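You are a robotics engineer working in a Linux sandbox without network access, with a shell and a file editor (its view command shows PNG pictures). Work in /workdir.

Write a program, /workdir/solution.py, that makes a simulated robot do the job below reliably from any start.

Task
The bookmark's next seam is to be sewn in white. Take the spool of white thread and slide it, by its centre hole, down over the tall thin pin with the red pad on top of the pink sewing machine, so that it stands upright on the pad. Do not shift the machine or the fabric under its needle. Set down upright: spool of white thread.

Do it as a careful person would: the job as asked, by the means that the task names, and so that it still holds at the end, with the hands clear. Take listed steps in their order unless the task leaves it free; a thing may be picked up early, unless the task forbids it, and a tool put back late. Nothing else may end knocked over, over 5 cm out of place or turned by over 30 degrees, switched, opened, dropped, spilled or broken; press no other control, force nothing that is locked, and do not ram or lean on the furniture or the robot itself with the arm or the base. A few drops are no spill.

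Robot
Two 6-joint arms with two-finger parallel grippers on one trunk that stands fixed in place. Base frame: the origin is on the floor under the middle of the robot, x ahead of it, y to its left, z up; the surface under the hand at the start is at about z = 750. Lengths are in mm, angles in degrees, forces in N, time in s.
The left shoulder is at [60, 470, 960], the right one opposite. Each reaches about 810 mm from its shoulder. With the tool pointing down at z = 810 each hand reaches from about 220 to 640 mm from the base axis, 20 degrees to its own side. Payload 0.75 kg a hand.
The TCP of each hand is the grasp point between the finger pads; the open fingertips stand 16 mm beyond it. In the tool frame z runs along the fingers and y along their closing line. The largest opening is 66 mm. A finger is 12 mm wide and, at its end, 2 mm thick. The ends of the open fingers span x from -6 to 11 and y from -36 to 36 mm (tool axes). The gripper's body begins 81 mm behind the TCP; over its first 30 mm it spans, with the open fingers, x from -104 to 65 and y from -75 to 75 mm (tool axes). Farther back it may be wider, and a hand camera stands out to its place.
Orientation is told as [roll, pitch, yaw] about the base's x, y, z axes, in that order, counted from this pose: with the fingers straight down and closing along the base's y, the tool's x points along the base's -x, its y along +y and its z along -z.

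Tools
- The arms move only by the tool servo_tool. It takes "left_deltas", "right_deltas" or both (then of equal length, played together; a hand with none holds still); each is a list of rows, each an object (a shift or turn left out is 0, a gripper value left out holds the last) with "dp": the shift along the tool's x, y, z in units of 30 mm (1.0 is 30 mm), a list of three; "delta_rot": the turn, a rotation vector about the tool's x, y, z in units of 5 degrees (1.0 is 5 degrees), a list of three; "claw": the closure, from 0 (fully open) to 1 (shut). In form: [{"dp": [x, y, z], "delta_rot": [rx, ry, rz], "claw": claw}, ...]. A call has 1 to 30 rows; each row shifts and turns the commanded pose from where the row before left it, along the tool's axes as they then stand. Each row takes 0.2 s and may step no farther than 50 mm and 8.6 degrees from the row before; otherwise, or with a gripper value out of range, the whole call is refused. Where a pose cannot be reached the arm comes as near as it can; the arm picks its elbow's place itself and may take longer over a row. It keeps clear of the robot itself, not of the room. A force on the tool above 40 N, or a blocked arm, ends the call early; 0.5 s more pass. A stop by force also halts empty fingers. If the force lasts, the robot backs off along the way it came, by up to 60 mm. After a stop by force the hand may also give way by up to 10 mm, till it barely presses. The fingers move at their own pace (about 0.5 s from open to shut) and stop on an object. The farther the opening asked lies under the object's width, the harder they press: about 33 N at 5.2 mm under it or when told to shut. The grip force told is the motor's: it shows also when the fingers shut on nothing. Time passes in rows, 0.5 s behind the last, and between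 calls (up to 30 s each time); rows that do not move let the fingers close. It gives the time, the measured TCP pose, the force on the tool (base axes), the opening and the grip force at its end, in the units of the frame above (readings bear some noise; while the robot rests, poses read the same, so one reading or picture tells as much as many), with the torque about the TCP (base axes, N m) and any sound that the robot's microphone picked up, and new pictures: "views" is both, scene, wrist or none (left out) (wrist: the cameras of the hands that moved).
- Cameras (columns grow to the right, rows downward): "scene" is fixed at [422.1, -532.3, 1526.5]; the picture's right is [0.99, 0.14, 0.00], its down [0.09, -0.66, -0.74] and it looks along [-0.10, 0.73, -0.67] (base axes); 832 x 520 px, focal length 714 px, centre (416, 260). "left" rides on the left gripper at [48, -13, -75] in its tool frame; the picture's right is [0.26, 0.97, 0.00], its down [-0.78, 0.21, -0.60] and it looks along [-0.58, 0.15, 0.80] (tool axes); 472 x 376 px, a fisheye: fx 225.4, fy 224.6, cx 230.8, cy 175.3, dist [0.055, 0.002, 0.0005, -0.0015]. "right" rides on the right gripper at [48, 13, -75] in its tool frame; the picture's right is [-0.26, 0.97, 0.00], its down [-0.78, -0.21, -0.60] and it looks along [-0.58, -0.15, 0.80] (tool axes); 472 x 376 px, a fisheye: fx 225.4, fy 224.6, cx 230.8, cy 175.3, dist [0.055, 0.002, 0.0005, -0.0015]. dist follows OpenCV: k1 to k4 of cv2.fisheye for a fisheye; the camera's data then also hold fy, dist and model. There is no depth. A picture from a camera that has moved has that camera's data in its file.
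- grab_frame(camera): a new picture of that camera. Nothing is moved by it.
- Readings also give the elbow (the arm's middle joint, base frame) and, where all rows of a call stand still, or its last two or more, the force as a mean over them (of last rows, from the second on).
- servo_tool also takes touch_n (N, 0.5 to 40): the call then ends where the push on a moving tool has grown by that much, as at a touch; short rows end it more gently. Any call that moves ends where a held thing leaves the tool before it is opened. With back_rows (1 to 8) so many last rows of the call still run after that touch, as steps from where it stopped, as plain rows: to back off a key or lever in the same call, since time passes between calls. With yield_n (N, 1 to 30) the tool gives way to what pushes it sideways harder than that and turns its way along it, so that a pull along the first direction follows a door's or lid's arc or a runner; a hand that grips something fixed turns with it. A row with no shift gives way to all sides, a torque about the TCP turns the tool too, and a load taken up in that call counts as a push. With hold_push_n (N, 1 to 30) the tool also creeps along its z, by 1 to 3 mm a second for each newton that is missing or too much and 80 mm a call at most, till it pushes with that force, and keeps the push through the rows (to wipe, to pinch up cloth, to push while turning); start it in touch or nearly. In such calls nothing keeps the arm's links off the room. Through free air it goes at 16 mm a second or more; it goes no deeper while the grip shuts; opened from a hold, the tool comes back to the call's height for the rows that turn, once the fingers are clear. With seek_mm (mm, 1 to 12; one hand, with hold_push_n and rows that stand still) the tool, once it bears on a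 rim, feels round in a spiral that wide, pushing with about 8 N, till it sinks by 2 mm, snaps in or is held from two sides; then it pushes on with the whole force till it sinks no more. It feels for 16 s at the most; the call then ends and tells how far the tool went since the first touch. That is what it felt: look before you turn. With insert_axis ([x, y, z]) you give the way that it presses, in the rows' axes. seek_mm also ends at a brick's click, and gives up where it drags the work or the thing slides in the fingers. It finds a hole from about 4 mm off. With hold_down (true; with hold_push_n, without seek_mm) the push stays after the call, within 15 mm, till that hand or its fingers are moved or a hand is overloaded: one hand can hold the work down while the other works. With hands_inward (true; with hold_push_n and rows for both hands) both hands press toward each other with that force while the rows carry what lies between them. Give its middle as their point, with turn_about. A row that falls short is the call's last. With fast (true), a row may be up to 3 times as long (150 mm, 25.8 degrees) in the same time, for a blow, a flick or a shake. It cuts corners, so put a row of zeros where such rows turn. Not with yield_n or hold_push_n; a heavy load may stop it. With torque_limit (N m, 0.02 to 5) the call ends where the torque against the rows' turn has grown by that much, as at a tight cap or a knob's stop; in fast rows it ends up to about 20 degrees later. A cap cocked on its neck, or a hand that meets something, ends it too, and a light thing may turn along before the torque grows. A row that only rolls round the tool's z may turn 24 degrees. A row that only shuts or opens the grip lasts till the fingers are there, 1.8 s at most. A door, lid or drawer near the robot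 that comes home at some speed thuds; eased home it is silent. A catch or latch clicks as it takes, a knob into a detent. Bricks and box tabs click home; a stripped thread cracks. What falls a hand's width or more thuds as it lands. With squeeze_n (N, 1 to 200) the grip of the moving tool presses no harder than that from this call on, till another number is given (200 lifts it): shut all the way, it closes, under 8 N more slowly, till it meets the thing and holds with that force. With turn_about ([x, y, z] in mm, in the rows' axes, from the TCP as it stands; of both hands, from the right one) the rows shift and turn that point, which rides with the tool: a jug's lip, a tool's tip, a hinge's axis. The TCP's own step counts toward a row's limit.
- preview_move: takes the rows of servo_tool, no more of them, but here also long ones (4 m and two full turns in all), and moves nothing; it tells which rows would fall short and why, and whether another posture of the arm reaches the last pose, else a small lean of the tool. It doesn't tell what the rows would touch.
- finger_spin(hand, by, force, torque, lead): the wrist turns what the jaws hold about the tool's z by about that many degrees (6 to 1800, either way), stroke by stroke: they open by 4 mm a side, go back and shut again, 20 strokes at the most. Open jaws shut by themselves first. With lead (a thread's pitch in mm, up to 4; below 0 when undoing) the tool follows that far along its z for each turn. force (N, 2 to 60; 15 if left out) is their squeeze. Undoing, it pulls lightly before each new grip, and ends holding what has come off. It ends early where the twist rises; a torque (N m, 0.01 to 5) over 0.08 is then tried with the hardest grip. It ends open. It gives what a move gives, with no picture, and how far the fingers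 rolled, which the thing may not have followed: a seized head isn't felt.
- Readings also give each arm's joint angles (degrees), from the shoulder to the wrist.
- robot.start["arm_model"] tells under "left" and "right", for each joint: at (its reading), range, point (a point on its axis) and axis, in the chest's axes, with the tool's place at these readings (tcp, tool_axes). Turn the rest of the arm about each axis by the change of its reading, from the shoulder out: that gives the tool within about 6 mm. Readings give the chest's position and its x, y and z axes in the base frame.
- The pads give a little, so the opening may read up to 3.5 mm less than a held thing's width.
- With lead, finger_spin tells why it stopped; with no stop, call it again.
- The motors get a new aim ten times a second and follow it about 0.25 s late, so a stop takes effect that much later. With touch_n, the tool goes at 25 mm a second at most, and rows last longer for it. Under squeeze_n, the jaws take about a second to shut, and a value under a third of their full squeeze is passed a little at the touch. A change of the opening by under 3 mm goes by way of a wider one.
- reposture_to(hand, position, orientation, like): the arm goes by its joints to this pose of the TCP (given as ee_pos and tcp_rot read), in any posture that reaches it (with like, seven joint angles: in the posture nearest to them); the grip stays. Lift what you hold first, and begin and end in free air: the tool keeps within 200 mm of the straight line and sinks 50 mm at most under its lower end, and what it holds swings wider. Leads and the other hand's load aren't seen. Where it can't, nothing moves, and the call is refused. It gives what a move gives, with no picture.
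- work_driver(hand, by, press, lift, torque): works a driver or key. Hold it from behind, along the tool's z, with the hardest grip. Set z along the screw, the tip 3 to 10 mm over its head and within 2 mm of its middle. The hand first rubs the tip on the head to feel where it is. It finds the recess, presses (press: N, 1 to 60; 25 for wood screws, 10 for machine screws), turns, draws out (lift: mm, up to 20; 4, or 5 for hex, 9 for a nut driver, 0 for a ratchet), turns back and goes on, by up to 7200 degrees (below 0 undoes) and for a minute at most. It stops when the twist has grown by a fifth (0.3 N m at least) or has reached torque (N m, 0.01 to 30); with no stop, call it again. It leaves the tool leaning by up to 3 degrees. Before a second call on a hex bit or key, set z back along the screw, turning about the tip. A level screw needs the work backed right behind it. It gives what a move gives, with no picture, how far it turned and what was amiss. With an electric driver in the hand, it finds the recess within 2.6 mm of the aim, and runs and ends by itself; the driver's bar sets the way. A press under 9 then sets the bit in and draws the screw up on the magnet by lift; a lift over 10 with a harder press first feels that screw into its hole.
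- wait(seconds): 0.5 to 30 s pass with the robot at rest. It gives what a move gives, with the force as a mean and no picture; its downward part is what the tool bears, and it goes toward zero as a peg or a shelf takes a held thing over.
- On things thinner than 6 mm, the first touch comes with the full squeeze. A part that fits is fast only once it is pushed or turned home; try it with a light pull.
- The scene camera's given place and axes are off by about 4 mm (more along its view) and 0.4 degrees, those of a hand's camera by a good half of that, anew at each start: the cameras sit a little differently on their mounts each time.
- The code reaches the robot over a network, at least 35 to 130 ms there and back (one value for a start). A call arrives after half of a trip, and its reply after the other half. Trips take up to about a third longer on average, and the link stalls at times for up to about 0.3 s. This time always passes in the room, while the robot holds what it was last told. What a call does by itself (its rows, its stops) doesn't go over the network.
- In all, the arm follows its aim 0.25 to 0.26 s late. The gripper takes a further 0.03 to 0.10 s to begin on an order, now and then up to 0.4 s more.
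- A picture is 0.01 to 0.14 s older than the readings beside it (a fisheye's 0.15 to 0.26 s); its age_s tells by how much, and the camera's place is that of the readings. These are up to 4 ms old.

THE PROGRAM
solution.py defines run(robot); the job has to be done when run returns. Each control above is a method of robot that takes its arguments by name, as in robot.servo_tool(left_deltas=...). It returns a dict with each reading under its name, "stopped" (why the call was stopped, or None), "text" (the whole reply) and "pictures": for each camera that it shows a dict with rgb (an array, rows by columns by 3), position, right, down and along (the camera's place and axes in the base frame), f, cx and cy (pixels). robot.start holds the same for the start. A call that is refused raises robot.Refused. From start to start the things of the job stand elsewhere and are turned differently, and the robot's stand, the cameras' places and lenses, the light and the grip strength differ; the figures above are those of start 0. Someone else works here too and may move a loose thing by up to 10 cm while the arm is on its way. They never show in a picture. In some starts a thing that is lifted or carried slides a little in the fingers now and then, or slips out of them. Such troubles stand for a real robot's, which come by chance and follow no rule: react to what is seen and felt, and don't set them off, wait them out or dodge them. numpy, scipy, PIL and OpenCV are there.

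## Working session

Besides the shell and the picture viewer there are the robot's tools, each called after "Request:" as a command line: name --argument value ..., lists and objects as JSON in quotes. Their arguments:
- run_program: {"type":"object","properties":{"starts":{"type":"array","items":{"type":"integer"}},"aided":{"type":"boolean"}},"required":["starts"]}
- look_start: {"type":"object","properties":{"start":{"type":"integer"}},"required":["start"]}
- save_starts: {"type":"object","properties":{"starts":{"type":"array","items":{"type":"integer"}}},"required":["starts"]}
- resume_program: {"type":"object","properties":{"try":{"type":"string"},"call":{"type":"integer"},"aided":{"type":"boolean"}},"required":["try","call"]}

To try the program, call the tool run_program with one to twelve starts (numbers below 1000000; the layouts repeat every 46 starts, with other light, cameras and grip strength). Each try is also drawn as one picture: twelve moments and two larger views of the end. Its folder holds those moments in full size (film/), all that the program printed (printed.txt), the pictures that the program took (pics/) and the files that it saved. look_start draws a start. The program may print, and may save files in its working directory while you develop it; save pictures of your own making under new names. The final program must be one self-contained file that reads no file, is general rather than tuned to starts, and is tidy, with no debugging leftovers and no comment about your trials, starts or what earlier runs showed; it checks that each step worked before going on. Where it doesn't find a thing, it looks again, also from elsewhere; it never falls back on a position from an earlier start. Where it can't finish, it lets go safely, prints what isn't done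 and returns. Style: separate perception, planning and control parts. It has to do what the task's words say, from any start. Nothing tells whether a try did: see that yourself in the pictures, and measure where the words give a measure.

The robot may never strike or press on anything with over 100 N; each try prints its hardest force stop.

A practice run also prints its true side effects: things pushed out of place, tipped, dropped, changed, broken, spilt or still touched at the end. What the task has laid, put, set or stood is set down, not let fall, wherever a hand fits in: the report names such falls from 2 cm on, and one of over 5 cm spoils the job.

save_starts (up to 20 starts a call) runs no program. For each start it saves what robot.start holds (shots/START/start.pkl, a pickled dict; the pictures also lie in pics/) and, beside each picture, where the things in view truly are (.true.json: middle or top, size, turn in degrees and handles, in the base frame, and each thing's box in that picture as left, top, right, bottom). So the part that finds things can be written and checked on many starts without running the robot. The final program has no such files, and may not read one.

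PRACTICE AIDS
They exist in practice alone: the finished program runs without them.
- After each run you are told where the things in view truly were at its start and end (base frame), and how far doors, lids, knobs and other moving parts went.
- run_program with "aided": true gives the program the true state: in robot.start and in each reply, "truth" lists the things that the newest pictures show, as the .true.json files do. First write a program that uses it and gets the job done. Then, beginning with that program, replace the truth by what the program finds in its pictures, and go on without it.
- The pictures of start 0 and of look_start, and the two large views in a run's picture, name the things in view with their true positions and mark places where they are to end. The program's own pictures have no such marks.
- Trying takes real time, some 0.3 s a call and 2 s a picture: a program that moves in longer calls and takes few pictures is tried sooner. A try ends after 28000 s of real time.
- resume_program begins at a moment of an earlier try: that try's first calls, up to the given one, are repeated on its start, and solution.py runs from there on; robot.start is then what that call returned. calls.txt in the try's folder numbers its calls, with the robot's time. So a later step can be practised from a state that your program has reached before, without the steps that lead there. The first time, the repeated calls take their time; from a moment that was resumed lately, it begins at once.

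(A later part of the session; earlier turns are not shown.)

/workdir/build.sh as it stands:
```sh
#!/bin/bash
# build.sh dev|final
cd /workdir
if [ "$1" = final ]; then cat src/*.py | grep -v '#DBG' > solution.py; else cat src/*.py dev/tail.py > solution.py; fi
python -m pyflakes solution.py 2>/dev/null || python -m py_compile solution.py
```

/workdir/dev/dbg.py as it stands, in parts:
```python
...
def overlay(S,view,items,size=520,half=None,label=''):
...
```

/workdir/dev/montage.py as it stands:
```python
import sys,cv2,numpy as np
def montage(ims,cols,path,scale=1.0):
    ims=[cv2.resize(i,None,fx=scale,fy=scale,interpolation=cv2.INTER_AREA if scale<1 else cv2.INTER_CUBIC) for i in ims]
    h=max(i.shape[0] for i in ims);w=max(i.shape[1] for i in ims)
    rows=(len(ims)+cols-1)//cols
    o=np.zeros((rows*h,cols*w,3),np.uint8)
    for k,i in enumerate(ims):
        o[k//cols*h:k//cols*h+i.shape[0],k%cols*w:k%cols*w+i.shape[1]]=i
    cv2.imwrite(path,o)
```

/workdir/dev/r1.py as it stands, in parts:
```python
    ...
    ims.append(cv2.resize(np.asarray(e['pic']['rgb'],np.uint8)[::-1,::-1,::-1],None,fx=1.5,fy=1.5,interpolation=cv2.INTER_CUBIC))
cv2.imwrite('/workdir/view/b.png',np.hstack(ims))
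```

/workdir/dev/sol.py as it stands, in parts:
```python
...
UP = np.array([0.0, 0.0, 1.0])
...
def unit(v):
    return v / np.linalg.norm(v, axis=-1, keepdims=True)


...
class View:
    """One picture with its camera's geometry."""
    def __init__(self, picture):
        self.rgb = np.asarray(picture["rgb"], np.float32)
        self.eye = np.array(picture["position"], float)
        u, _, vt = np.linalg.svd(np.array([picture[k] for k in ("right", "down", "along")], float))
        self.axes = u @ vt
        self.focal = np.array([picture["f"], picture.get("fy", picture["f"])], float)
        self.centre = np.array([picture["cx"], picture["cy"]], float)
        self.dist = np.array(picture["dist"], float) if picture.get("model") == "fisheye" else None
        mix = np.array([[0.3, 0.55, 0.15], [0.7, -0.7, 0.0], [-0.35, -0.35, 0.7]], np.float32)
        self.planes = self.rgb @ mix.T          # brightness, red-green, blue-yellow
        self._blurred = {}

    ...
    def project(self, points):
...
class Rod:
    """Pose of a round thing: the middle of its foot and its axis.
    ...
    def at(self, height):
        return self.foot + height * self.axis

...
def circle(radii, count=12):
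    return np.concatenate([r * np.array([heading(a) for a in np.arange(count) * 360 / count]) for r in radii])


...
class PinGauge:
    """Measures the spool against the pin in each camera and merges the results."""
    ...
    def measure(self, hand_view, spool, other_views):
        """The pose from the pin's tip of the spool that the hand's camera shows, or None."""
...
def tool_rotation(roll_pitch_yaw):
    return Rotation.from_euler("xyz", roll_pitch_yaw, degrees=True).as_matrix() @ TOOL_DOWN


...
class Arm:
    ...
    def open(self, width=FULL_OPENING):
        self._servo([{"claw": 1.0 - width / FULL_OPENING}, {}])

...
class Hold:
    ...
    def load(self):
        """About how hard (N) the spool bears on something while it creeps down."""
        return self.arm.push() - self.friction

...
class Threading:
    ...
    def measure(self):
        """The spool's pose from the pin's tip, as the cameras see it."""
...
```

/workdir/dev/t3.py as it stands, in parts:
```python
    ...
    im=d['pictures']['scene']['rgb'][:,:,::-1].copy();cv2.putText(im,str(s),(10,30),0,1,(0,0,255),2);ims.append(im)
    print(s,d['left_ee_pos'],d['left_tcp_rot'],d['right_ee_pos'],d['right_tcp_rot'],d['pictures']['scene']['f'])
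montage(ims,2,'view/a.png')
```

```bash
cd /workdir && sed -e 's/ sd\[[^]]*\]//' -e 's/  */ /g' runs/014_start78/out.txt | head -26 | cut -c1-220; cat > dev/r3.py <<'EOF'
import sys;sys.path.insert(0,'/workdir/dev')
from dbg import *
S=load();S.note=lambda *a,**k:None
from sol import *
# camera aim errors in 'look' pictures over all runs
for run in sorted(glob.glob('/workdir/runs/01*')):
    try: L=pickle.load(open(run+'/log.pkl','rb'))['log']
    except: continue
    for e in [e for e in L if e['tag']=='look'][:3]:
        if e['rod'] is None or not e['truth']: continue
        v=View(e['pic']);c=np.array(e['truth'][0])
        d=(v.project(e['rod'][0]+21*UP)-v.project(c))/225*57.3
        print(run[-11:],d.round(1),round(e['rod'][3],2),e['pic'].get('age_s'),end=' | ')
EOF
python dev/r3.py
```

```text
[0|0] room [569.27 13.84 966.55] lean[-0.19 -0.33] pin.q=0.70 heading=91.39
MACHINE ([564.0, 29.0, 879.0], -90.0, 0)
[1|3] arm left p[ 335.2 369.7 1112.8] q[-20. -23.8 105.3 -0.1 80.2 -0.1] err[-0. 1.41 -0.14 -0.1 0.43 -0.1 ] F[9.8, -5.5, 7.8] w66.0 
[2|5] arm right p[ 334.4 -368.4 1113.9] q[ 20.3 -23.9 105.3 0. 80.2 0.5] err[ 0.3 1.32 -0.15 -0. 0.43 0.5 ] F[7.9, 5.0, 7.7] w66.0 
[3|5] room [569.29 13.71 966.72] lean[-0.17 -0.34] pin.q=0.69 heading=91.38
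[4|5] on pad [569.24 13.81 967. ] lean[1.19 2.65] spool.q=0.24 miss=0.26 red=0.72
[5|5] search [ 298.3 -118.09 749.76] lean[-0.02 -0.06] spool.q=0.79
[5|5] grasp [ 298.3 -118.09 749.76] lean[-0.02 -0.06] grasp=Grasp(hand='left', lean=55.0, azimuth=np.float64(-77.94854010843628), opening=66.0)
[6|8] arm left p[ 334.8 370.2 1112.2] q[-19.9 -23.9 105.6 -0.2 80.1 -0. ] err[ 0.1 1.31 0.16 -0.2 0.33 -0. ] F[8.1, -3.6, 4.9] w66.0 
[7|15] arm left p[322.2 -31.9 964.5] q[-62.6 16.6 105. 14.7 1.5 -7.2] err[ -1.5 -9.82 -7.93 -32.43 20.96 28.49] F[-1.1, -1.7, 5.9] w66.0 
[8|17] arm left p[277.4 -25.3 860.6] q[-61.3 26.3 112.8 47.7 -18.7 -36.2] err[-0.2 -0.12 -0.13 0.57 0.76 -0.51] F[-1.6, -2.3, 5.9] w66.0 
[9|17] look spool=None TRUE ([299.0, -120.0, 771.0], 0)
[9|17] SETBACK the spool is no longer where it was
[10|20] arm left p[278.7 -26.4 917.4] q[-62.7 18.6 111.7 63.2 -10.9 -55.4] err[ 0.25 2.5 0.53 1.38 -0.22 -1.05] F[2.3, -1.9, -7.6] w66.0 
[11|27] arm left p[ 388.8 336.1 1100.1] q[-27.5 -18.5 106.4 10.7 64.6 -9.6] err[ -7.68 9.21 1.63 11.1 -15.38 -9.9 ] F[3.0, -3.0, -7.2] w66.0 
[12|29] arm left p[ 329.1 371.1 1125.7] q[-19.9 -26.4 105.4 -0.5 79.8 0.4] err[-0.08 1.31 0.63 -0.1 -0.18 0.1 ] F[3.1, -2.9, -6.2] w66.0 
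[13|29] on pad [570.91 13.67 967.03] lean[-0.55 2.52] spool.q=0.21 miss=1.74 red=0.70
[14|29] search [ 298.45 -118.19 749.95] lean[-0.08 -0.05] spool.q=0.77
[14|29] grasp [ 298.45 -118.19 749.95] lean[-0.08 -0.05] grasp=Grasp(hand='left', lean=55.0, azimuth=np.float64(-77.93918310661357), opening=66.0)
[15|32] arm left p[ 329. 371.1 1126.6] q[-19.9 -26.4 105.4 -0.5 79.9 0.4] err[-0.08 1.31 0.63 -0.1 -0.08 0.1 ] F[4.9, -3.5, -3.3] w66.0 
[16|38] arm left p[322.9 -31.1 964.5] q[-62.4 16.6 105. 8.7 1.4 -1.2] err[ -1.28 -10.06 -7.79 -37.8 20.92 33.87] F[-0.7, -1.2, 5.2] w66.0 
[17|40] arm left p[278. -26.3 859.5] q[-61.3 26.6 112.7 47.1 -18.8 -35.7] err[-0.18 -0.06 -0.09 0.6 0.72 -0.63] F[-1.8, -2.6, 4.1] w66.0 
[18|40] look spool=None TRUE ([299.0, -120.0, 771.0], 0)
[18|40] SETBACK the spool is no longer where it was
[19|43] arm left p[277.9 -26.5 912.9] q[-62.8 19.1 111.9 61. -11. -53.4] err[ 0.2 2.33 0.65 0.77 -0.21 -0.51] F[3.6, -0.9, -8.9] w66.0 
[20|50] arm left p[ 389.6 335. 1096.9] q[-27.7 -18.1 106.7 10.8 64.2 -9.6] err[ -7.85 9.36 1.91 10.9 -15.77 -9.66] F[2.7, -2.6, -8.0] w66.0 
/010_start0 [-4.3 -1.3] 0.89 0.2 | /010_start1 [-3.2  1.3] 0.89 0.213 | /010_start1 [-3.3  2.9] 0.78 0.233 | 010_start11 [ 1.4 -0.6] 0.88 0.206 | 010_start11 [ 0.1 -0.9] 0.87 0.24 | 010_start35 [-1.5 -1.6] 0.88 0.192 | 010_start35 [-1.6  0.7] 0.89 0.219 | 010_start36 [ 4.9 -1.9] 0.86 0.247 | 010_start36 [-1.6  4.1] 0.83 0.248 | /010_start4 [-1.4 -0.2] 0.89 0.234 | 010_start42 [ 2.4 -2.3] 0.85 0.177 | /010_start5 [-0.6  4. ] 0.85 0.182 | /011_start0 [-4.7 -1.3] 0.92 0.201 | /011_start0 [-4.6 -1.3] 0.92 0.178 | 011_start35 [-1.5 -1.5] 0.86 0.176 | 011_start35 [-1.7 -1.2] 0.9 0.183 | 011_start35 [-1.7  0.5] 0.89 0.219 | 011_start42 [ 2.5 -2.3] 0.85 0.163 | /011_start5 [-1.   3.3] 0.81 0.177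 | /011_start5 [-5.8  1. ] 0.68 0.252 | 012_start13 [-5.1 -1.8] 1.0 0.242 | 012_start42 [ 2.5 -2.2] 0.87 0.175 | /012_start7 [-7.3 -0.3] 0.93 0.24 | 013_start10 [2.1 0.4] 0.89 0.159 | 013_start10 [-2.5 -0.7] 0.9 0.235 | 013_start10 [2.7 0.6] 0.93 0.168 | 013_start12 [ 1.2 -2.6] 0.88 0.238 | 013_start14 [ 0.6 -1.1] 0.94 0.196 | 013_start15 [-3.7  3.2] 0.82 0.237 | 013_start16 [-3.2 -0.6] 0.9 0.187 | 013_start26 [ 4.7 -0.8] 0.93 0.21 | 013_start26 [-0.1  1.9] 0.92 0.237 | 013_start26 [ 4.2 -0.9] 0.92 0.226 | 013_start27 [-1.9 -3.5] 0.85 0.208 | 013_start30 [0.2 0.6] 0.99 0.237 | 013_start33 [ 2.  -0.6] 0.75 0.201 | /013_start8 [-0.8 -1.7] 0.87 0.202 | /013_start8 [ 2.6 -0.6] 0.73 0.197 | 014_start64 [-0. -3.] 0.82 0.224 | 014_start66 [2.  0.3] 0.9 0.193 | 014_start67 [-3.8 -3.3] 0.87 0.209 | 014_start68 [0.8 0.4] 0.87 0.18 | 014_start69 [2.3 0.7] 0.88 0.161 | 014_start69 [2.8 1.2] 0.87 0.184 | 014_start70 [-3.5 -2.8] 0.97 0.22 | 014_start71 [-0.9  2.1] 0.75 0.244 | 014_start74 [-1.6  0.2] 0.82 0.209 | 014_start75 [-1.1 -1.5] 0.73 0.173 | 014_start75 [6.7 0.5] 0.77 0.202 | 014_start77 [ 2.5 -2.3] 0.91 0.221 | 
```

```bash
cd /workdir && cat > dev/r4.py <<'EOF'
import sys;sys.path.insert(0,'/workdir/dev')
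from dbg import *
S=load();S.note=lambda *a,**k:None
from sol import *
D=pickle.load(open('/workdir/runs/014_start78/log.pkl','rb'))
ims=[]
for call in (9,18):
    r=D['rec'][call][2];p=r['pictures']['left'];v=View(p)
    im=cv2.resize(np.asarray(p['rgb'],np.uint8)[::-1,::-1,::-1],None,fx=1.5,fy=1.5,interpolation=cv2.INTER_CUBIC)
    for t in r['truth']:
        c=np.array(t.get('centre') or t.get('top'));q=(np.array([471,375])-v.project(c))*1.5
        cv2.circle(im,tuple(q.astype(int).tolist()),3,(0,0,255),-1);cv2.putText(im,t['name'][:12],tuple(q.astype(int).tolist()),0,0.45,(255,0,0),1)
    ims.append(im);print(p['position'],p['along'],p['age_s'],r['left_tcp_rot'] if 'left_tcp_rot' in r else '')
cv2.imwrite('/workdir/view/b.png',np.hstack(ims))
print(D['rec'][8][2]['text'][:900])
EOF
python dev/r4.py
```

```text
[246.5  58.4 864.7] [ 0.35 -0.94  0.01] 0.229 
[246.8  57.7 863.4] [ 0.35 -0.93  0.01] 0.218 
t: 17.0
left_ee_pos: [277.4, -25.3, 860.6]
left_tcp_rot: [0.1, -54.9, -78.2]
left_wrist_force: [-1.6, -2.3, 5.9]
left_torque: [0.32, -0.03, 0.23]
left_gripper_width: 66.0
left_grasp_force: 0.1
left_joint angles: [61.3, 26.3, 0.0, 112.8, -47.7, -18.7, 36.2]
left_elbow: [149.9, 306.1, 1201.9]
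right_ee_pos: [333.9, -369.4, 1112.7]
right_tcp_rot: [0.1, -18.6, 19.7]
right_wrist_force: [5.2, 3.2, 2.8]
right_torque: [-0.07, 0.18, 0.0]
right_gripper_width: 66.0
right_grasp_force: 0.1
right_joint angles: [20.2, -24.2, 0.0, 105.7, 0.0, 79.9, 0.4]
right_elbow: [-4.2, -494.1, 1257.9]
left joints allow a turn about the tool's z of: [210.0, -140.0]
chest position: [0.0, 0.2, 959.9]
chest axes: [[1.0, 0.0, 0.0], [0.0, 1.0, 0.0], [0.0, 0.0, 1.0]]
```

View /workdir/view/b.png

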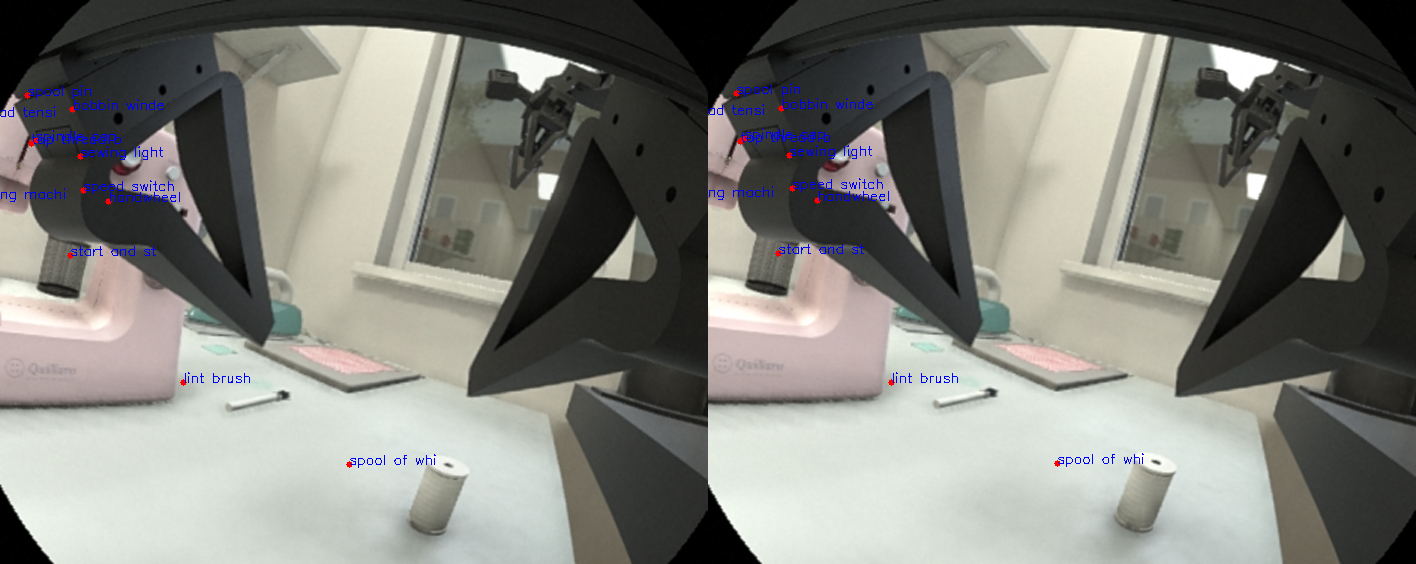

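```bash
cd /workdir && cat > dev/r4.py <<'EOF'
import sys;sys.path.insert(0,'/workdir/dev')
from dbg import *
S=load();S.note=lambda *a,**k:None
from sol import *
D=pickle.load(open('/workdir/runs/014_start78/log.pkl','rb'))
ims=[]
r=D['rec'][0][2]
for cam in ('left','right'):
    p=r['pictures'][cam];v=View(p)
    im=cv2.resize(np.asarray(p['rgb'],np.uint8)[::-1,::-1,::-1],None,fx=1.5,fy=1.5,interpolation=cv2.INTER_CUBIC)
    for t in r['truth']:
        c=np.array(t.get('centre') or t.get('top'));q=(np.array([471,375])-v.project(c))*1.5
        cv2.circle(im,tuple(q.astype(int).tolist()),3,(0,0,255),-1);cv2.putText(im,t['name'][:12],tuple(q.astype(int).tolist()),0,0.45,(255,0,0),1)
    ims.append(im)
cv2.imwrite('/workdir/view/b.png',np.hstack(ims))
EOF
python dev/r4.py
```

```text
(no output)
```

View /workdir/view/b.png

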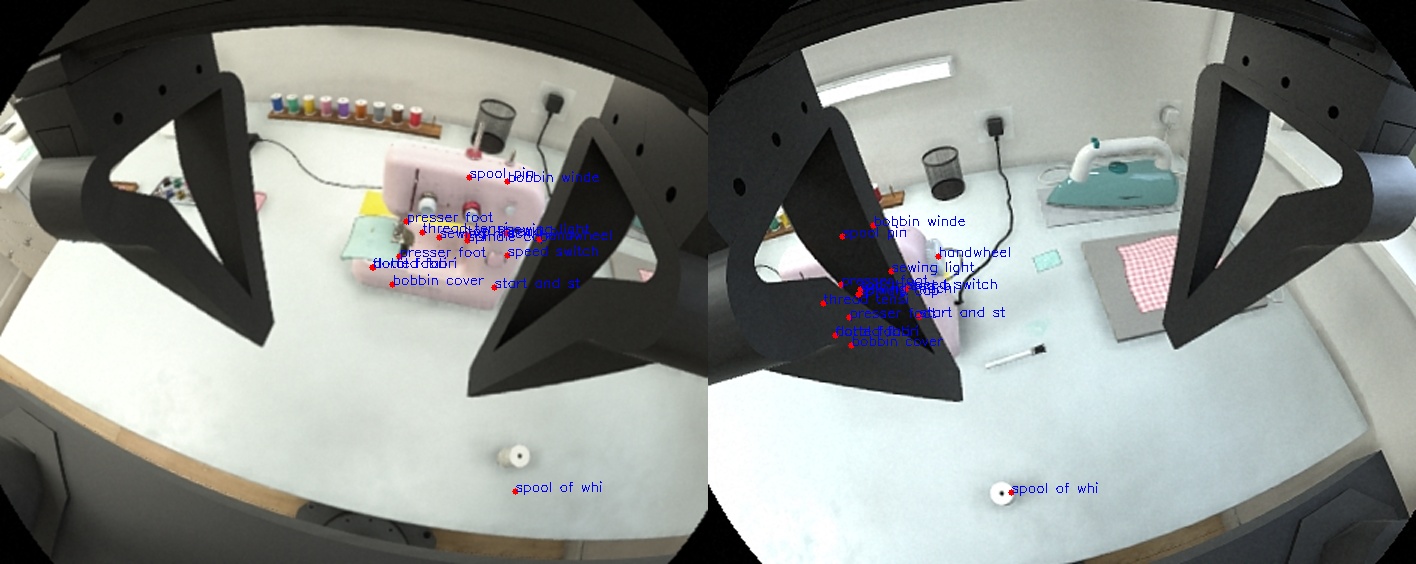

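```bash
cd /workdir && cat > dev/r5.py <<'EOF'
import sys;sys.path.insert(0,'/workdir/dev')
from dbg import *
S=load();S.note=lambda *a,**k:None
from sol import *
from scipy.optimize import least_squares
D=pickle.load(open('/workdir/runs/014_start78/log.pkl','rb'))
p=D['rec'][9][2]['pictures']['left'];v=View(p)
P=np.array([(521,1,924),(533,-42,930),(521,-50,854),(299,-120,792),(299,-120,750),(491,-166,754)],float)
Q=np.array([471,375])-np.array([(127,163),(173,173),(157,283),(449,467),(428,521),(258,402)])/1.5
e0,a0=v.eye.copy(),v.axes.copy()
def f(x):
    v.eye=e0+x[:3];v.axes=a0@Rotation.from_rotvec(x[3:],degrees=True).as_matrix().T
    return np.r_[(v.project(P)-Q).ravel(),x[:3]/40]
r=least_squares(f,np.zeros(6));print(r.x,r.fun)
tcp=np.array([277.4,-25.3,860.6]);print('tcp shift',e0+r.x[:3]+Rotation.from_rotvec(r.x[3:],degrees=True).apply(tcp-e0)-tcp)
# errors of read against true place of the held spool over all runs
for run in sorted(glob.glob('/workdir/runs/01[34]*')):
    L=pickle.load(open(run+'/log.pkl','rb'))['log']
    H=[e for e in L if e['tag']=='held']
    if H: print(run[-11:],*[(np.array(e['truth'][0])-e['rod'][0]-21*e['rod'][1]).round() for e in (H[0],H[-1])],end=' | ')
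EOF
python dev/r5.py
```

```text
[51.45 36.13 18.75 -0.27  4.23  3.16] [ 0.21  0.21  1.03 -2.38 -1.33  2.21 -0.66 -1.21 -0.32  0.59  1.28  0.67  1.29  0.9   0.47]
tcp shift [55.64 37.93 16.7 ]
013_start10 [-3.  7.  1.] [-8. -1.  1.] | 013_start12 [5. 3. 6.] [ 7.  9. -1.] | 013_start14 [-5.  1.  3.] [-5. -1.  4.] | 013_start15 [ 7.  8. -7.] [ 5.  6. -6.] | 013_start16 [ 7.  8. -0.] [ 3.  7. -0.] | 013_start26 [-3.  0. -4.] [-4. -9.  2.] | 013_start27 [ 6. -4.  6.] [8. 6. 1.] | 013_start30 [-0. -4. -5.] [ 2. -4. -3.] | 013_start33 [-5. -2.  0.] [-2. -1.  2.] | /013_start8 [ 3. -4. -1.] [ 2. -3.  0.] | 014_start64 [ 4. -0.  7.] [ 1. -0.  6.] | 014_start66 [-7. -1.  0.] [-6. -2.  1.] | 014_start67 [15.  6.  5.] [7. 8. 5.] | 014_start68 [-2. -1. -1.] [ 0. -1. -1.] | 014_start69 [-7. -5. -4.] [-0. -6. -1.] | 014_start70 [12.  5.  4.] [5. 6. 5.] | 014_start71 [ 1.  0. -3.] [ 3. -0. -3.] | 014_start74 [1. 4. 2.] [-2.  4.  1.] | 014_start75 [-16. -12.   0.] [-10. -10.   0.] | 014_start77 [-4. -3.  5.] [-3. -3.  5.] | 
```

```bash
cd /workdir && cat > solution.py <<'EOF'
import pickle
def run(robot):
    out=[robot.start]
    out.append(robot.grab_frame(camera="scene"))
    out.append(robot.grab_frame(camera="left"))
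    out.append(robot.wait(seconds=2))
    out.append(robot.grab_frame(camera="left"))
    out.append(robot.grab_frame(camera="right"))
    pickle.dump(out,open('x.pkl','wb'))
EOF
head -12 runs/014_start78/calls.txt | cut -c1-150
```

```text
1 3.4 s reposture_to
2 4.8 s reposture_to
3 4.8 s grab_frame
4 6.3 s grab_frame
5 6.6 s grab_frame
6 8.4 s servo_tool
7 15.0 s servo_tool
8 17.0 s servo_tool
9 17.1 s grab_frame
10 20.4 s servo_tool
11 27.2 s servo_tool
12 29.2 s servo_tool
```

Request:
resume_program --try "014_start78" --call 8 --aided true

```text
start 78: the program ran to its end; ended at 20 s after 5 calls; force stops 0; side effects: none; picture: runs/015_start78/film.png
truly, at the start (base frame, mm): spool of white thread middle [299.0, -120.0, 771.0], turned 85.0 degrees; spool pin top [572.0, 10.0, 969.0], turned -90.0 degrees; thread tension knob middle [516.0, 50.0, 924.0], turned to 135.0 degrees (shut 0.0, open 270.0); spindle cap middle [517.0, 1.0, 925.0], turned -90.0 degrees; top thread bobbin middle [525.0, 1.0, 924.0], turned -90.0 degrees; sewing light button middle [535.0, -42.0, 930.0], slid to -0.0 (shut 0.0, open 2.0); bobbin winder spindle middle [572.0, -32.0, 974.0], turned to -0.0 degrees (shut 0.0, open 360.0); speed switch middle [528.0, -51.0, 905.0], slid to 0.0 (shut 0.0, open 10.0); handwheel middle [566.0, -93.0, 908.0], turned to -0.0 degrees (shut 0.0, open 360.0); start and stop button middle [521.0, -50.0, 854.0], slid to -0.0 (shut 0.0, open 2.0); sewing machine middle [564.0, 29.0, 879.0], turned -90.0 degrees; bobbin cover middle [535.0, 80.0, 802.0], slid to 0.0 (shut 0.0, open 34.0); presser foot lever middle [608.0, 77.0, 859.0], turned to -0.0 degrees (shut 0.0, open 75.0); presser foot middle [575.0, 79.0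, 820.0], slid to 0.5 (shut 0.0, open 7.0); dotted fabric piece middle [561.0, 114.0, 802.0], its own corners [[517.0, 155.0, 795.0], [517.0, 73.0, 804.0], [605.0, 73.0, 804.0], [605.0, 154.0, 790.0]], 96% lying open; floral fabric piece middle [562.0, 115.0, 800.0], its own corners [[518.0, 154.0, 788.0], [518.0, 74.0, 803.0], [606.0, 74.0, 803.0], [606.0, 154.0, 789.0]], 98% lying open
truly, at the end (base frame, mm): spool of white thread middle [299.0, -120.0, 771.0], turned 85.0 degrees; spool pin top [572.0, 10.0, 969.0], turned -90.0 degrees; start and stop button middle [521.0, -50.0, 854.0], slid to -0.0 (shut 0.0, open 2.0); spindle cap middle [517.0, 1.0, 925.0], turned -90.0 degrees; thread tension knob middle [516.0, 50.0, 924.0], turned to 135.0 degrees (shut 0.0, open 270.0); top thread bobbin middle [525.0, 1.0, 924.0], turned -90.0 degrees; speed switch middle [528.0, -51.0, 905.0], slid to 0.0 (shut 0.0, open 10.0); sewing light button middle [535.0, -42.0, 930.0], slid to -0.0 (shut 0.0, open 2.0); bobbin cover middle [535.0, 80.0, 802.0], slid to 0.0 (shut 0.0, open 34.0); sewing machine middle [564.0, 29.0, 879.0], turned -90.0 degrees; lint brush middle [491.0, -166.0, 754.0], turned -82.0 degrees; handwheel middle [566.0, -93.0, 908.0], turned to -0.0 degrees (shut 0.0, open 360.0); needle bar middle [570.0, 79.0, 854.0], slid to 0.1 (shut 0.0, open 15.0); presser foot middle [575.0, 79.0, 820.0], slid to 0.5 (shut 0.0, open 7.0); dotted fabric piece middle [561.0, 114.0, 802.0], its own corners [[517.0, 155.0, 795.0], [517.0, 73.0, 804.0], [605.0, 73.0, 804.0], [605.0, 154.0, 790.0]], 96% lying open; bobbin winder spindle middle [572.0, -32.0, 974.0], turned to -0.0 degrees (shut 0.0, open 360.0)
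truly, parts that move: thread tension knob turns from 0 (shut) to 270 (open) degrees: 135 at the start, 135 to 135 on the way, 135 at the end; sewing light button slides from 0 (shut) to 2 (open) mm: -0 at the start, -0 to -0 on the way, -0 at the end; bobbin winder spindle turns from 0 (shut) to 360 (open) degrees: -0 at the start, -0 to -0 on the way, -0 at the end; speed switch slides from 0 (shut) to 10 (open) mm: 0 at the start, 0 to 0 on the way, 0 at the end; handwheel turns from 0 (shut) to 360 (open) degrees: -0 at the start, -0 to -0 on the way, -0 at the end; start and stop button slides from 0 (shut) to 2 (open) mm: -0 at the start, -0 to -0 on the way, -0 at the end; bobbin cover slides from 0 (shut) to 34 (open) mm: 0 at the start, 0 to 0 on the way, 0 at the end; presser foot lever turns from 0 (shut) to 75 (open) degrees: -0 at the start, -0 to -0 on the way, -0 at the end
```

```bash
cd /workdir && ./build.sh dev && cat > dev/r6.py <<'EOF'
import sys;sys.path.insert(0,'/workdir/dev')
from dbg import *
S=load();S.note=lambda *a,**k:None
from sol import *
O=pickle.load(open('/workdir/runs/015_start78/x.pkl','rb'))
r=O[0];v=View(O[1]['pictures']['scene'])
pos=np.array(r['left_ee_pos']);R=tool_rotation(r['left_tcp_rot'])
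mid=v.project(pos)+[0,-30];k=3
M=np.array([[k,0,354-k*mid[0]],[0,k,282-k*mid[1]]])
im=cv2.warpAffine(v.rgb[:,:,::-1].astype(np.uint8),M,(708,564),flags=cv2.INTER_CUBIC)
for l in ([2,34,16],[2,-34,16],[48,-13,-75],[0,0,0]):
    q=M@np.r_[v.project(pos+R@l),1];cv2.circle(im,tuple(q.astype(int).tolist()),4,(0,0,255),-1)
p=O[4]['pictures']['left']
cv2.imwrite('/workdir/view/b.png',np.hstack([im,cv2.resize(np.asarray(p['rgb'],np.uint8)[::-1,::-1,::-1],None,fx=1.5,fy=1.5,interpolation=cv2.INTER_CUBIC)]))
print(O[3]['left_ee_pos'],p['position'])
EOF
python dev/r6.py
```

```text
[277.1, -24.7, 859.6] [246.2  59.3 864. ]
```

View /workdir/view/b.png

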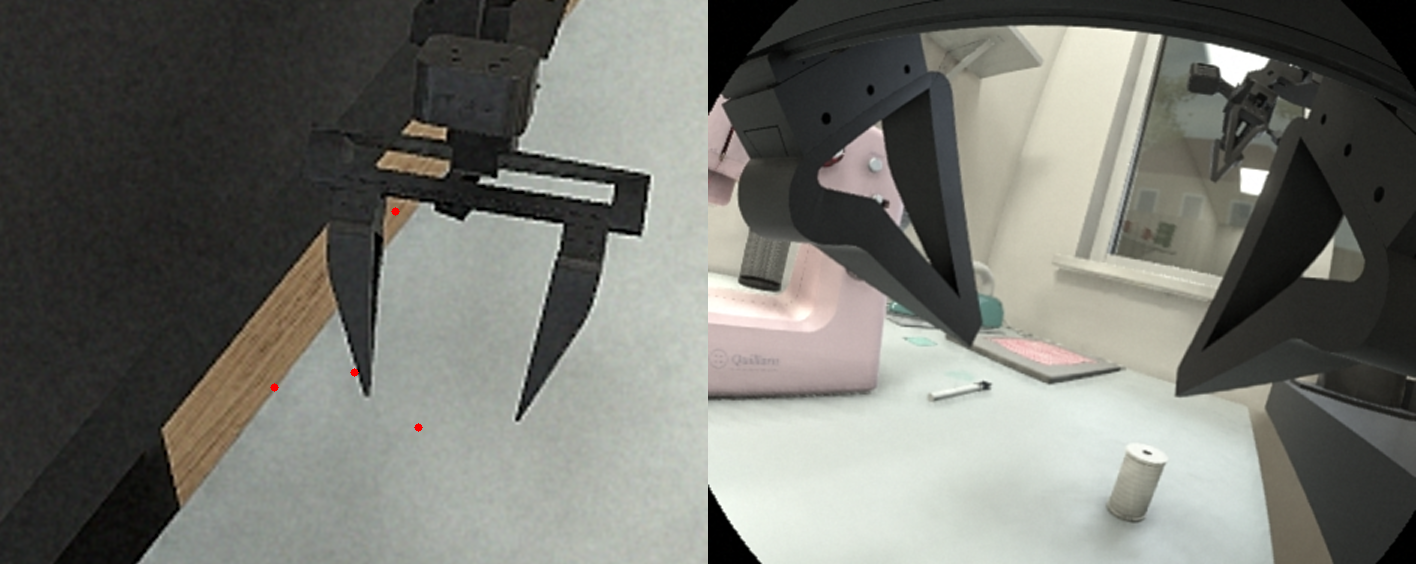

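```bash
cd /workdir && cat > dev/w10.py <<'EOF'
# statistics of logged gauge results against truth
from dbg import *
S=load('4')
rows={}
for run in sorted(sum((glob.glob(f'/workdir/runs/{p}*') for p in sys.argv[1].split(',')),[])):
    try: D=pickle.load(open(run+'/log.pkl','rb'))
    except: continue
    L=D['log'];st=D['rec'][0][2]
    pad=np.array([t for t in st['truth'] if t['name']=='spool pin'][0]['top']);s=run[-11:]
    n=0;txt={}
    for e in L:
        tag=e['tag'].strip()
        if tag=='hand': n+=1;d=S.unit((pad-e['pic']['position'])[:2]);dist=np.linalg.norm(e['pin'][0]-e['pic']['position'])
        if tag in('hand','fused') and e['rod'] is not None:
            c,t=e['truth'];o=S.Rod(*e['rod']);err=o.at(21)-(np.array(c)-pad-[0,0,40])
            if c[2]>1020: txt.setdefault(tag,[]).append(f"{err[:2]@d:.0f},{np.cross(d,err[:2]):.0f},{err[2]:.0f}")
        if tag in('scene','watch') and n==2: txt[tag]=['-' if e['rod'] is None else f"{e['pin'][3]:.2f}/{e['spool'][3]:.2f}"]
    print(s,*[f"{k[0]}: "+' '.join(v[:4]) for k,v in txt.items()])
EOF
cd dev && python w10.py 011,012,013,014 2>/dev/null
```

```text
/011_start0 h: -1,4,2 -0,1,1 -1,1,2 1,1,1 f: -1,3,-1 0,1,0 0,0,1 0,1,0 w: 0.49/0.43 s: 0.72/0.58
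011_start35 h: -3,-1,3 -1,-0,1 -2,-1,5 -1,-1,3 f: -5,-1,2 1,-0,0 2,-1,2 1,-1,2 w: 0.43/0.62 s: 0.70/0.58
011_start42 h: 1,2,6 -1,0,5 -2,-0,4 -2,0,5 f: 2,2,10 3,1,3 2,0,2 0,0,6 w: 0.59/0.48 s: 0.71/0.52
/011_start5 h: 1,6,6 -1,2,1 1,1,4 2,1,3 f: 2,6,5 1,1,1 2,1,3 2,1,2 w: 0.51/0.43 s: 0.62/0.17
012_start13 h: -0,-2,9 1,0,0 1,1,1 4,0,5 f: -1,-2,9 -0,0,0 0,1,2 2,-0,4 w: 0.52/0.60 s: 0.66/0.61
012_start42 h: -2,2,1 -4,0,3 -6,-1,2 -3,-1,4 f: 2,1,1 -0,-0,1 0,-0,1 1,0,2 w: 0.51/0.29 s: 0.64/0.58
/012_start7 h: -2,2,5 -4,1,3 -4,0,4 -2,0,3 f: -0,2,3 0,-0,2 1,-1,2 -0,0,3 w: 0.57/0.50 s: 0.75/0.57
013_start10 h: -2,-2,2 -4,0,4 0,0,3 0,0,0 f: 2,-1,6 1,1,3 2,0,4 1,0,1 w: 0.51/0.45 s: 0.57/0.34
013_start12 h: -5,0,3 -3,1,0 -4,-0,3 -3,-0,2 f: -0,1,2 1,1,5 2,-1,3 0,-0,3 w: 0.36/0.52 s: 0.67/0.63
013_start14 h: -3,-3,6 -4,-2,4 -5,0,3 -1,-1,2 f: 1,-2,4 0,-1,3 0,-0,3 0,-1,3 w: 0.55/0.41 s: 0.60/0.59
013_start15 h: -4,-1,1 -9,0,2 -3,-1,1 -1,1,-0 f: 2,0,1 0,0,-0 -0,-1,-0 0,1,-0 w: 0.40/0.42 s: 0.61/0.59
013_start16 h: -2,-2,1 -1,2,1 -1,2,0 f: 1,-1,2 1,1,1 0,1,1 w: 0.50/0.37 s: 0.69/0.68
013_start26 h: -2,-3,13 -4,-2,9 -5,-2,10 -1,-2,5 f: -2,-3,13 -3,-1,10 1,-1,9 -1,-2,4 w: 0.45/0.33 s: 0.66/0.36
013_start27 h: -3,-2,1 -7,-0,4 -5,-2,2 -0,-1,1 f: -0,-0,1 -0,-1,2 0,-2,2 1,-1,2 w: 0.52/0.50 s: -
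013_start30 h: -3,-4,0 -1,0,1 -4,-2,2 -1,-1,0 f: -4,-4,0 2,0,0 2,-1,1 1,-1,-0 w: 0.43/0.53 s: -
013_start33 h: -5,0,1 -10,-2,4 -4,-2,2 f: 1,0,2 1,-2,3 1,-2,2 w: 0.58/0.42 s: 0.53/0.64
/013_start8 h: -1,1,1 -2,1,1 -2,1,1 -0,0,0 f: 1,0,2 -0,1,1 -1,1,-0 -0,0,0 w: 0.46/0.27 s: 0.74/0.75
014_start64 h: -4,1,6 -2,-1,5 -2,0,2 -0,1,2 f: 0,1,3 1,-1,3 0,0,2 0,1,2 w: 0.44/0.47 s: 0.59/0.57
014_start65
014_start66 h: -2,-3,3 -4,-2,2 -3,-2,3 -1,-2,4 f: 1,-2,4 1,-1,2 2,-1,4 1,-1,4 w: 0.47/0.36 s: 0.63/0.56
014_start67 h: -2,3,2 -4,-1,-0 -3,1,2 -2,-1,1 f: -1,2,1 -4,-1,-0 -0,1,2 1,-1,2 w: 0.45/0.15 s: 0.70/0.60
014_start68 h: -3,1,2 -2,2,2 -2,-1,1 f: 1,0,3 1,1,2 0,-1,3 w: 0.54/0.42 s: 0.66/0.64
014_start69 h: -2,-2,1 -3,-2,2 -0,1,-0 -0,1,0 f: 1,-1,2 1,-1,2 1,1,1 0,1,1 w: 0.50/0.60 s: 0.69/0.65
014_start70 h: -1,-1,7 -0,1,3 -2,1,5 1,1,2 f: -1,-0,7 0,1,2 0,1,2 1,1,1 w: 0.53/0.56 s: 0.74/0.71
014_start71 h: -4,-1,1 -5,-0,1 -2,1,0 -1,1,1 f: 0,-0,2 -1,-0,2 0,0,1 0,1,1 w: 0.51/0.50 s: 0.61/0.63
014_start74 h: -3,-1,-1 -6,-2,3 -1,-1,-0 -0,-1,0 f: 0,-0,2 0,-1,2 0,-0,1 0,-0,0 w: 0.53/0.34 s: 0.67/0.61
014_start75 h: -4,-2,12 -1,-1,9 -4,-0,5 -1,-0,6 f: 6,-2,10 5,-1,8 -0,1,1 3,0,6 w: 0.41/0.17 s: 0.70/0.67
014_start77 h: -2,-3,9 -5,-1,8 -4,-1,7 -4,-2,9 f: -2,-3,9 -0,0,9 -0,-1,5 -1,-1,9 w: 0.50/0.35 s: 0.57/0.58
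014_start78
```

```bash
cd /workdir && cat > dev/r1.py <<'EOF'
import sys;sys.path.insert(0,'/workdir/dev')
from dbg import *
S=load();S.note=lambda *a,**k:None
R=lambda d:S.Rod(d[0],d[1],d[2],d[3])
ims=[]
for run in ('013_start26','014_start77','014_start75','014_start70','014_start74'):
    L=pickle.load(open(f'/workdir/runs/{run}/log.pkl','rb'))['log']
    for tag,n in (('hand',0),('hand',1),('watch',1),('scene',1)):
        e=[e for e in L if e['tag'].strip()==tag][n]
        v=S.View(e['pic'])
        ims.append(overlay(S,v,[(S.pin_outline,R(e['pin']))],size=300,label=f"{run[-2:]} {tag}{n} {e['pin'][3]:.2f}"))
cv2.imwrite('/workdir/view/a.png',np.vstack([np.hstack(ims[i::4]) for i in range(4)]))
EOF
python dev/r1.py
```

```text
(no output)
```

View /workdir/view/a.png

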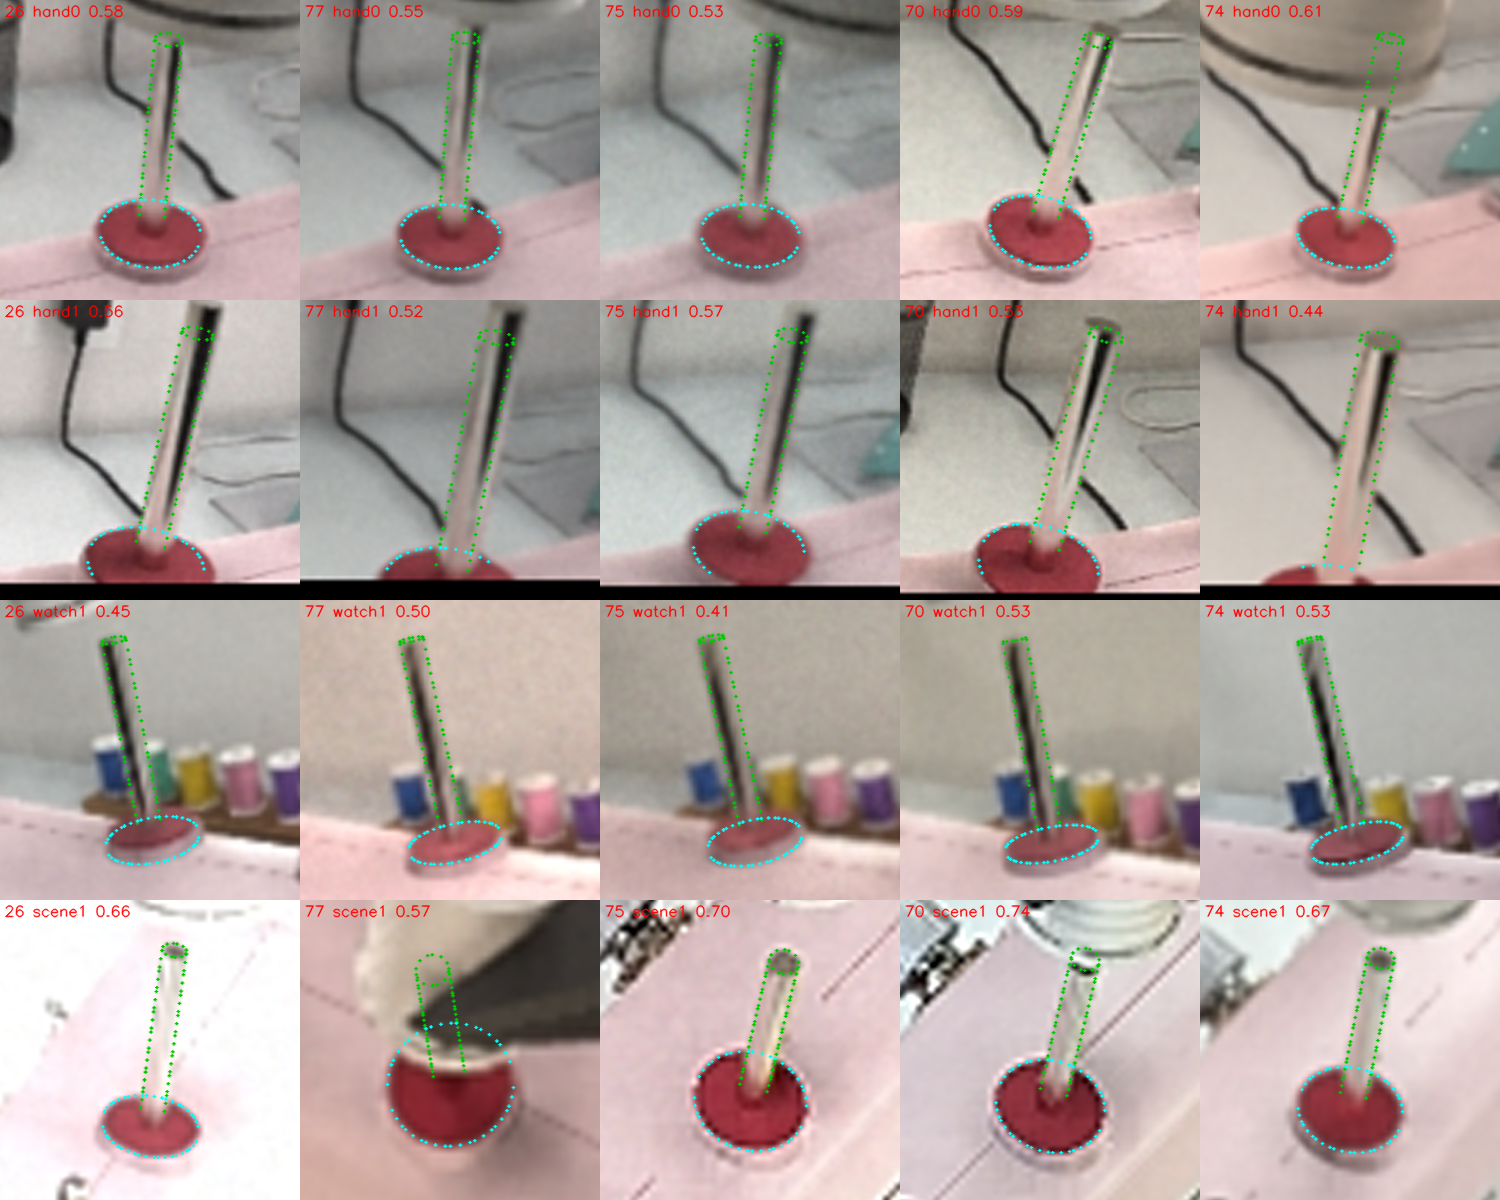

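```bash
cd /workdir && cat > dev/w11.py <<'EOF'
# replay the gauge on logged pictures; compare with truth.  usage: w11.py runs [variant-file...] 
from dbg import *
import os
from multiprocessing import Pool
cv2.setNumThreads(1)
def cache(run):
    f=run+'/gauge.pkl'
    if not os.path.exists(f):
        D=pickle.load(open(run+'/log.pkl','rb'));L=D['log'];st=D['rec'][0][2];items=[]
        for i,e in enumerate(L):
            if e['tag'].strip()=='hand':
                j=[k for k in range(i,len(L)) if L[k]['tag']=='fused'][0]
                items.append((e['pic'],e['spool'],{x['tag'].strip():x['pic'] for x in L[i+1:j] if x['pic'] is not None},e['truth'],e['call']))
        room=[e for e in L if e['tag']=='room'][-1]['pin']
        pad=np.array([t for t in st['truth'] if t['name']=='spool pin'][0]['top'])
        pickle.dump((items,room,pad),open(f,'wb'))
    return pickle.load(open(f,'rb'))
def one(run):
    items,room,pad=cache(run);out=[];notes={}
    S.note=lambda tag,rod,**k:notes.__setitem__(tag.strip(),(rod,k))
    g=S.PinGauge(room[0],S.Rod(*room))
    for pic,spool,others,(c,t),call in items[:6]:
        notes.clear()
        o=g.measure(S.View(pic),S.Rod(*spool),{k:S.View(p) for k,p in others.items()})
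        d=S.unit((pad-pic['position'])[:2]);row=[]
        for x in (notes.get('hand',[None])[0],o):
            if x is None: row+=[np.nan]*4;continue
            err=x.at(21)-(np.array(c)-pad-[0,0,40]);row+=[err[:2]@d,d[0]*err[1]-d[1]*err[0],err[2],np.degrees(np.linalg.norm(x.axis[:2]))-t]
        out.append(row+[c[2],call])
    return np.array(out)
if __name__=='__main__':
    runs=[r for r in sorted(sum((glob.glob(f'/workdir/runs/{p}*') for p in sys.argv[1].split(',')),[])) if os.path.exists(r+'/log.pkl') and len(cache(r)[0])]
    for var in sys.argv[2:]:
        S=load('4');verbose=var.startswith('+');var=var.lstrip('+')
        if var!='0': exec(open(var).read() if var.endswith('.py') else var,S.__dict__)
        with Pool(2) as P: R=P.map(one,runs)
        print('==',var[:100])
        for r,x in zip(runs,R):
            y=x[1:]
            if verbose or np.abs(y[:,4:6]).max()>2.6 or np.abs(y[:,6]-1).max()>3.5: print('  ',r[-11:],' | '.join(f"{a[0]:.0f},{a[2]:.0f} > {a[4]:.0f},{a[5]:.0f},{a[6]:.0f} {a[7]:.0f}" for a in x))
        A=np.concatenate([x[1:] for x in R])
        for name,m in (('above',A[:,8]>1026),('on',A[:,8]<=1026)): print('  ',name,m.sum(),'mean',np.nanmean(A[m,:8],0),'sd',np.nanstd(A[m,:8],0))
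EOF
cd dev && time python w11.py 011,012,013,014 0
```

```text
== 0
   013_start12 -5,3 > -0,1,2 -1 | -4,3 > 1,1,5 -0 | -4,4 > 1,-1,3 -2 | -3,3 > -0,-0,3 -0 | -3,2 > 0,-1,2 -0 | -2,2 > 1,-0,1 -0
   013_start26 -2,13 > -2,-3,13 3 | -4,9 > -3,-1,10 0 | -5,10 > 1,-1,9 -1 | -1,5 > -1,-2,4 3 | -1,5 > -1,-2,4 1 | -5,5 > -0,-1,1 1
   014_start67 -2,2 > -1,2,1 -1 | -4,-0 > -4,-1,-0 -2 | -3,2 > -0,1,2 -1 | -2,1 > 1,-1,2 -2 | -1,2 > 1,-1,3 -1 | 0,-0 > -1,1,-0 1
   014_start75 -4,12 > 6,-2,10 0 | -1,9 > 5,-1,8 -4 | -4,5 > -0,1,1 1 | -1,6 > 3,0,6 -1 | -2,5 > 3,-0,4 -1 | -2,5 > 4,0,3 -1
   014_start77 -2,9 > -2,-3,9 0 | -5,8 > -0,0,9 -2 | -4,7 > -0,-1,5 -1 | -4,9 > -1,-1,9 -1 | -3,4 > -1,-2,1 1 | -3,4 > -1,-2,1 0
   above 77 mean [-2.71 -0.2   2.84 -0.97  0.51 -0.13  2.36 -0.76] sd [2.2  1.21 2.3  1.99 1.08 0.9  2.17 1.16]
   on 48 mean [-0.87 -0.12  1.31 -0.24  0.23 -0.07  1.26 -0.39] sd [1.08 1.13 1.34 1.66 0.77 0.84 0.94 0.95]
real	1m7.761s
user	1m51.533s
sys	0m3.093s
```

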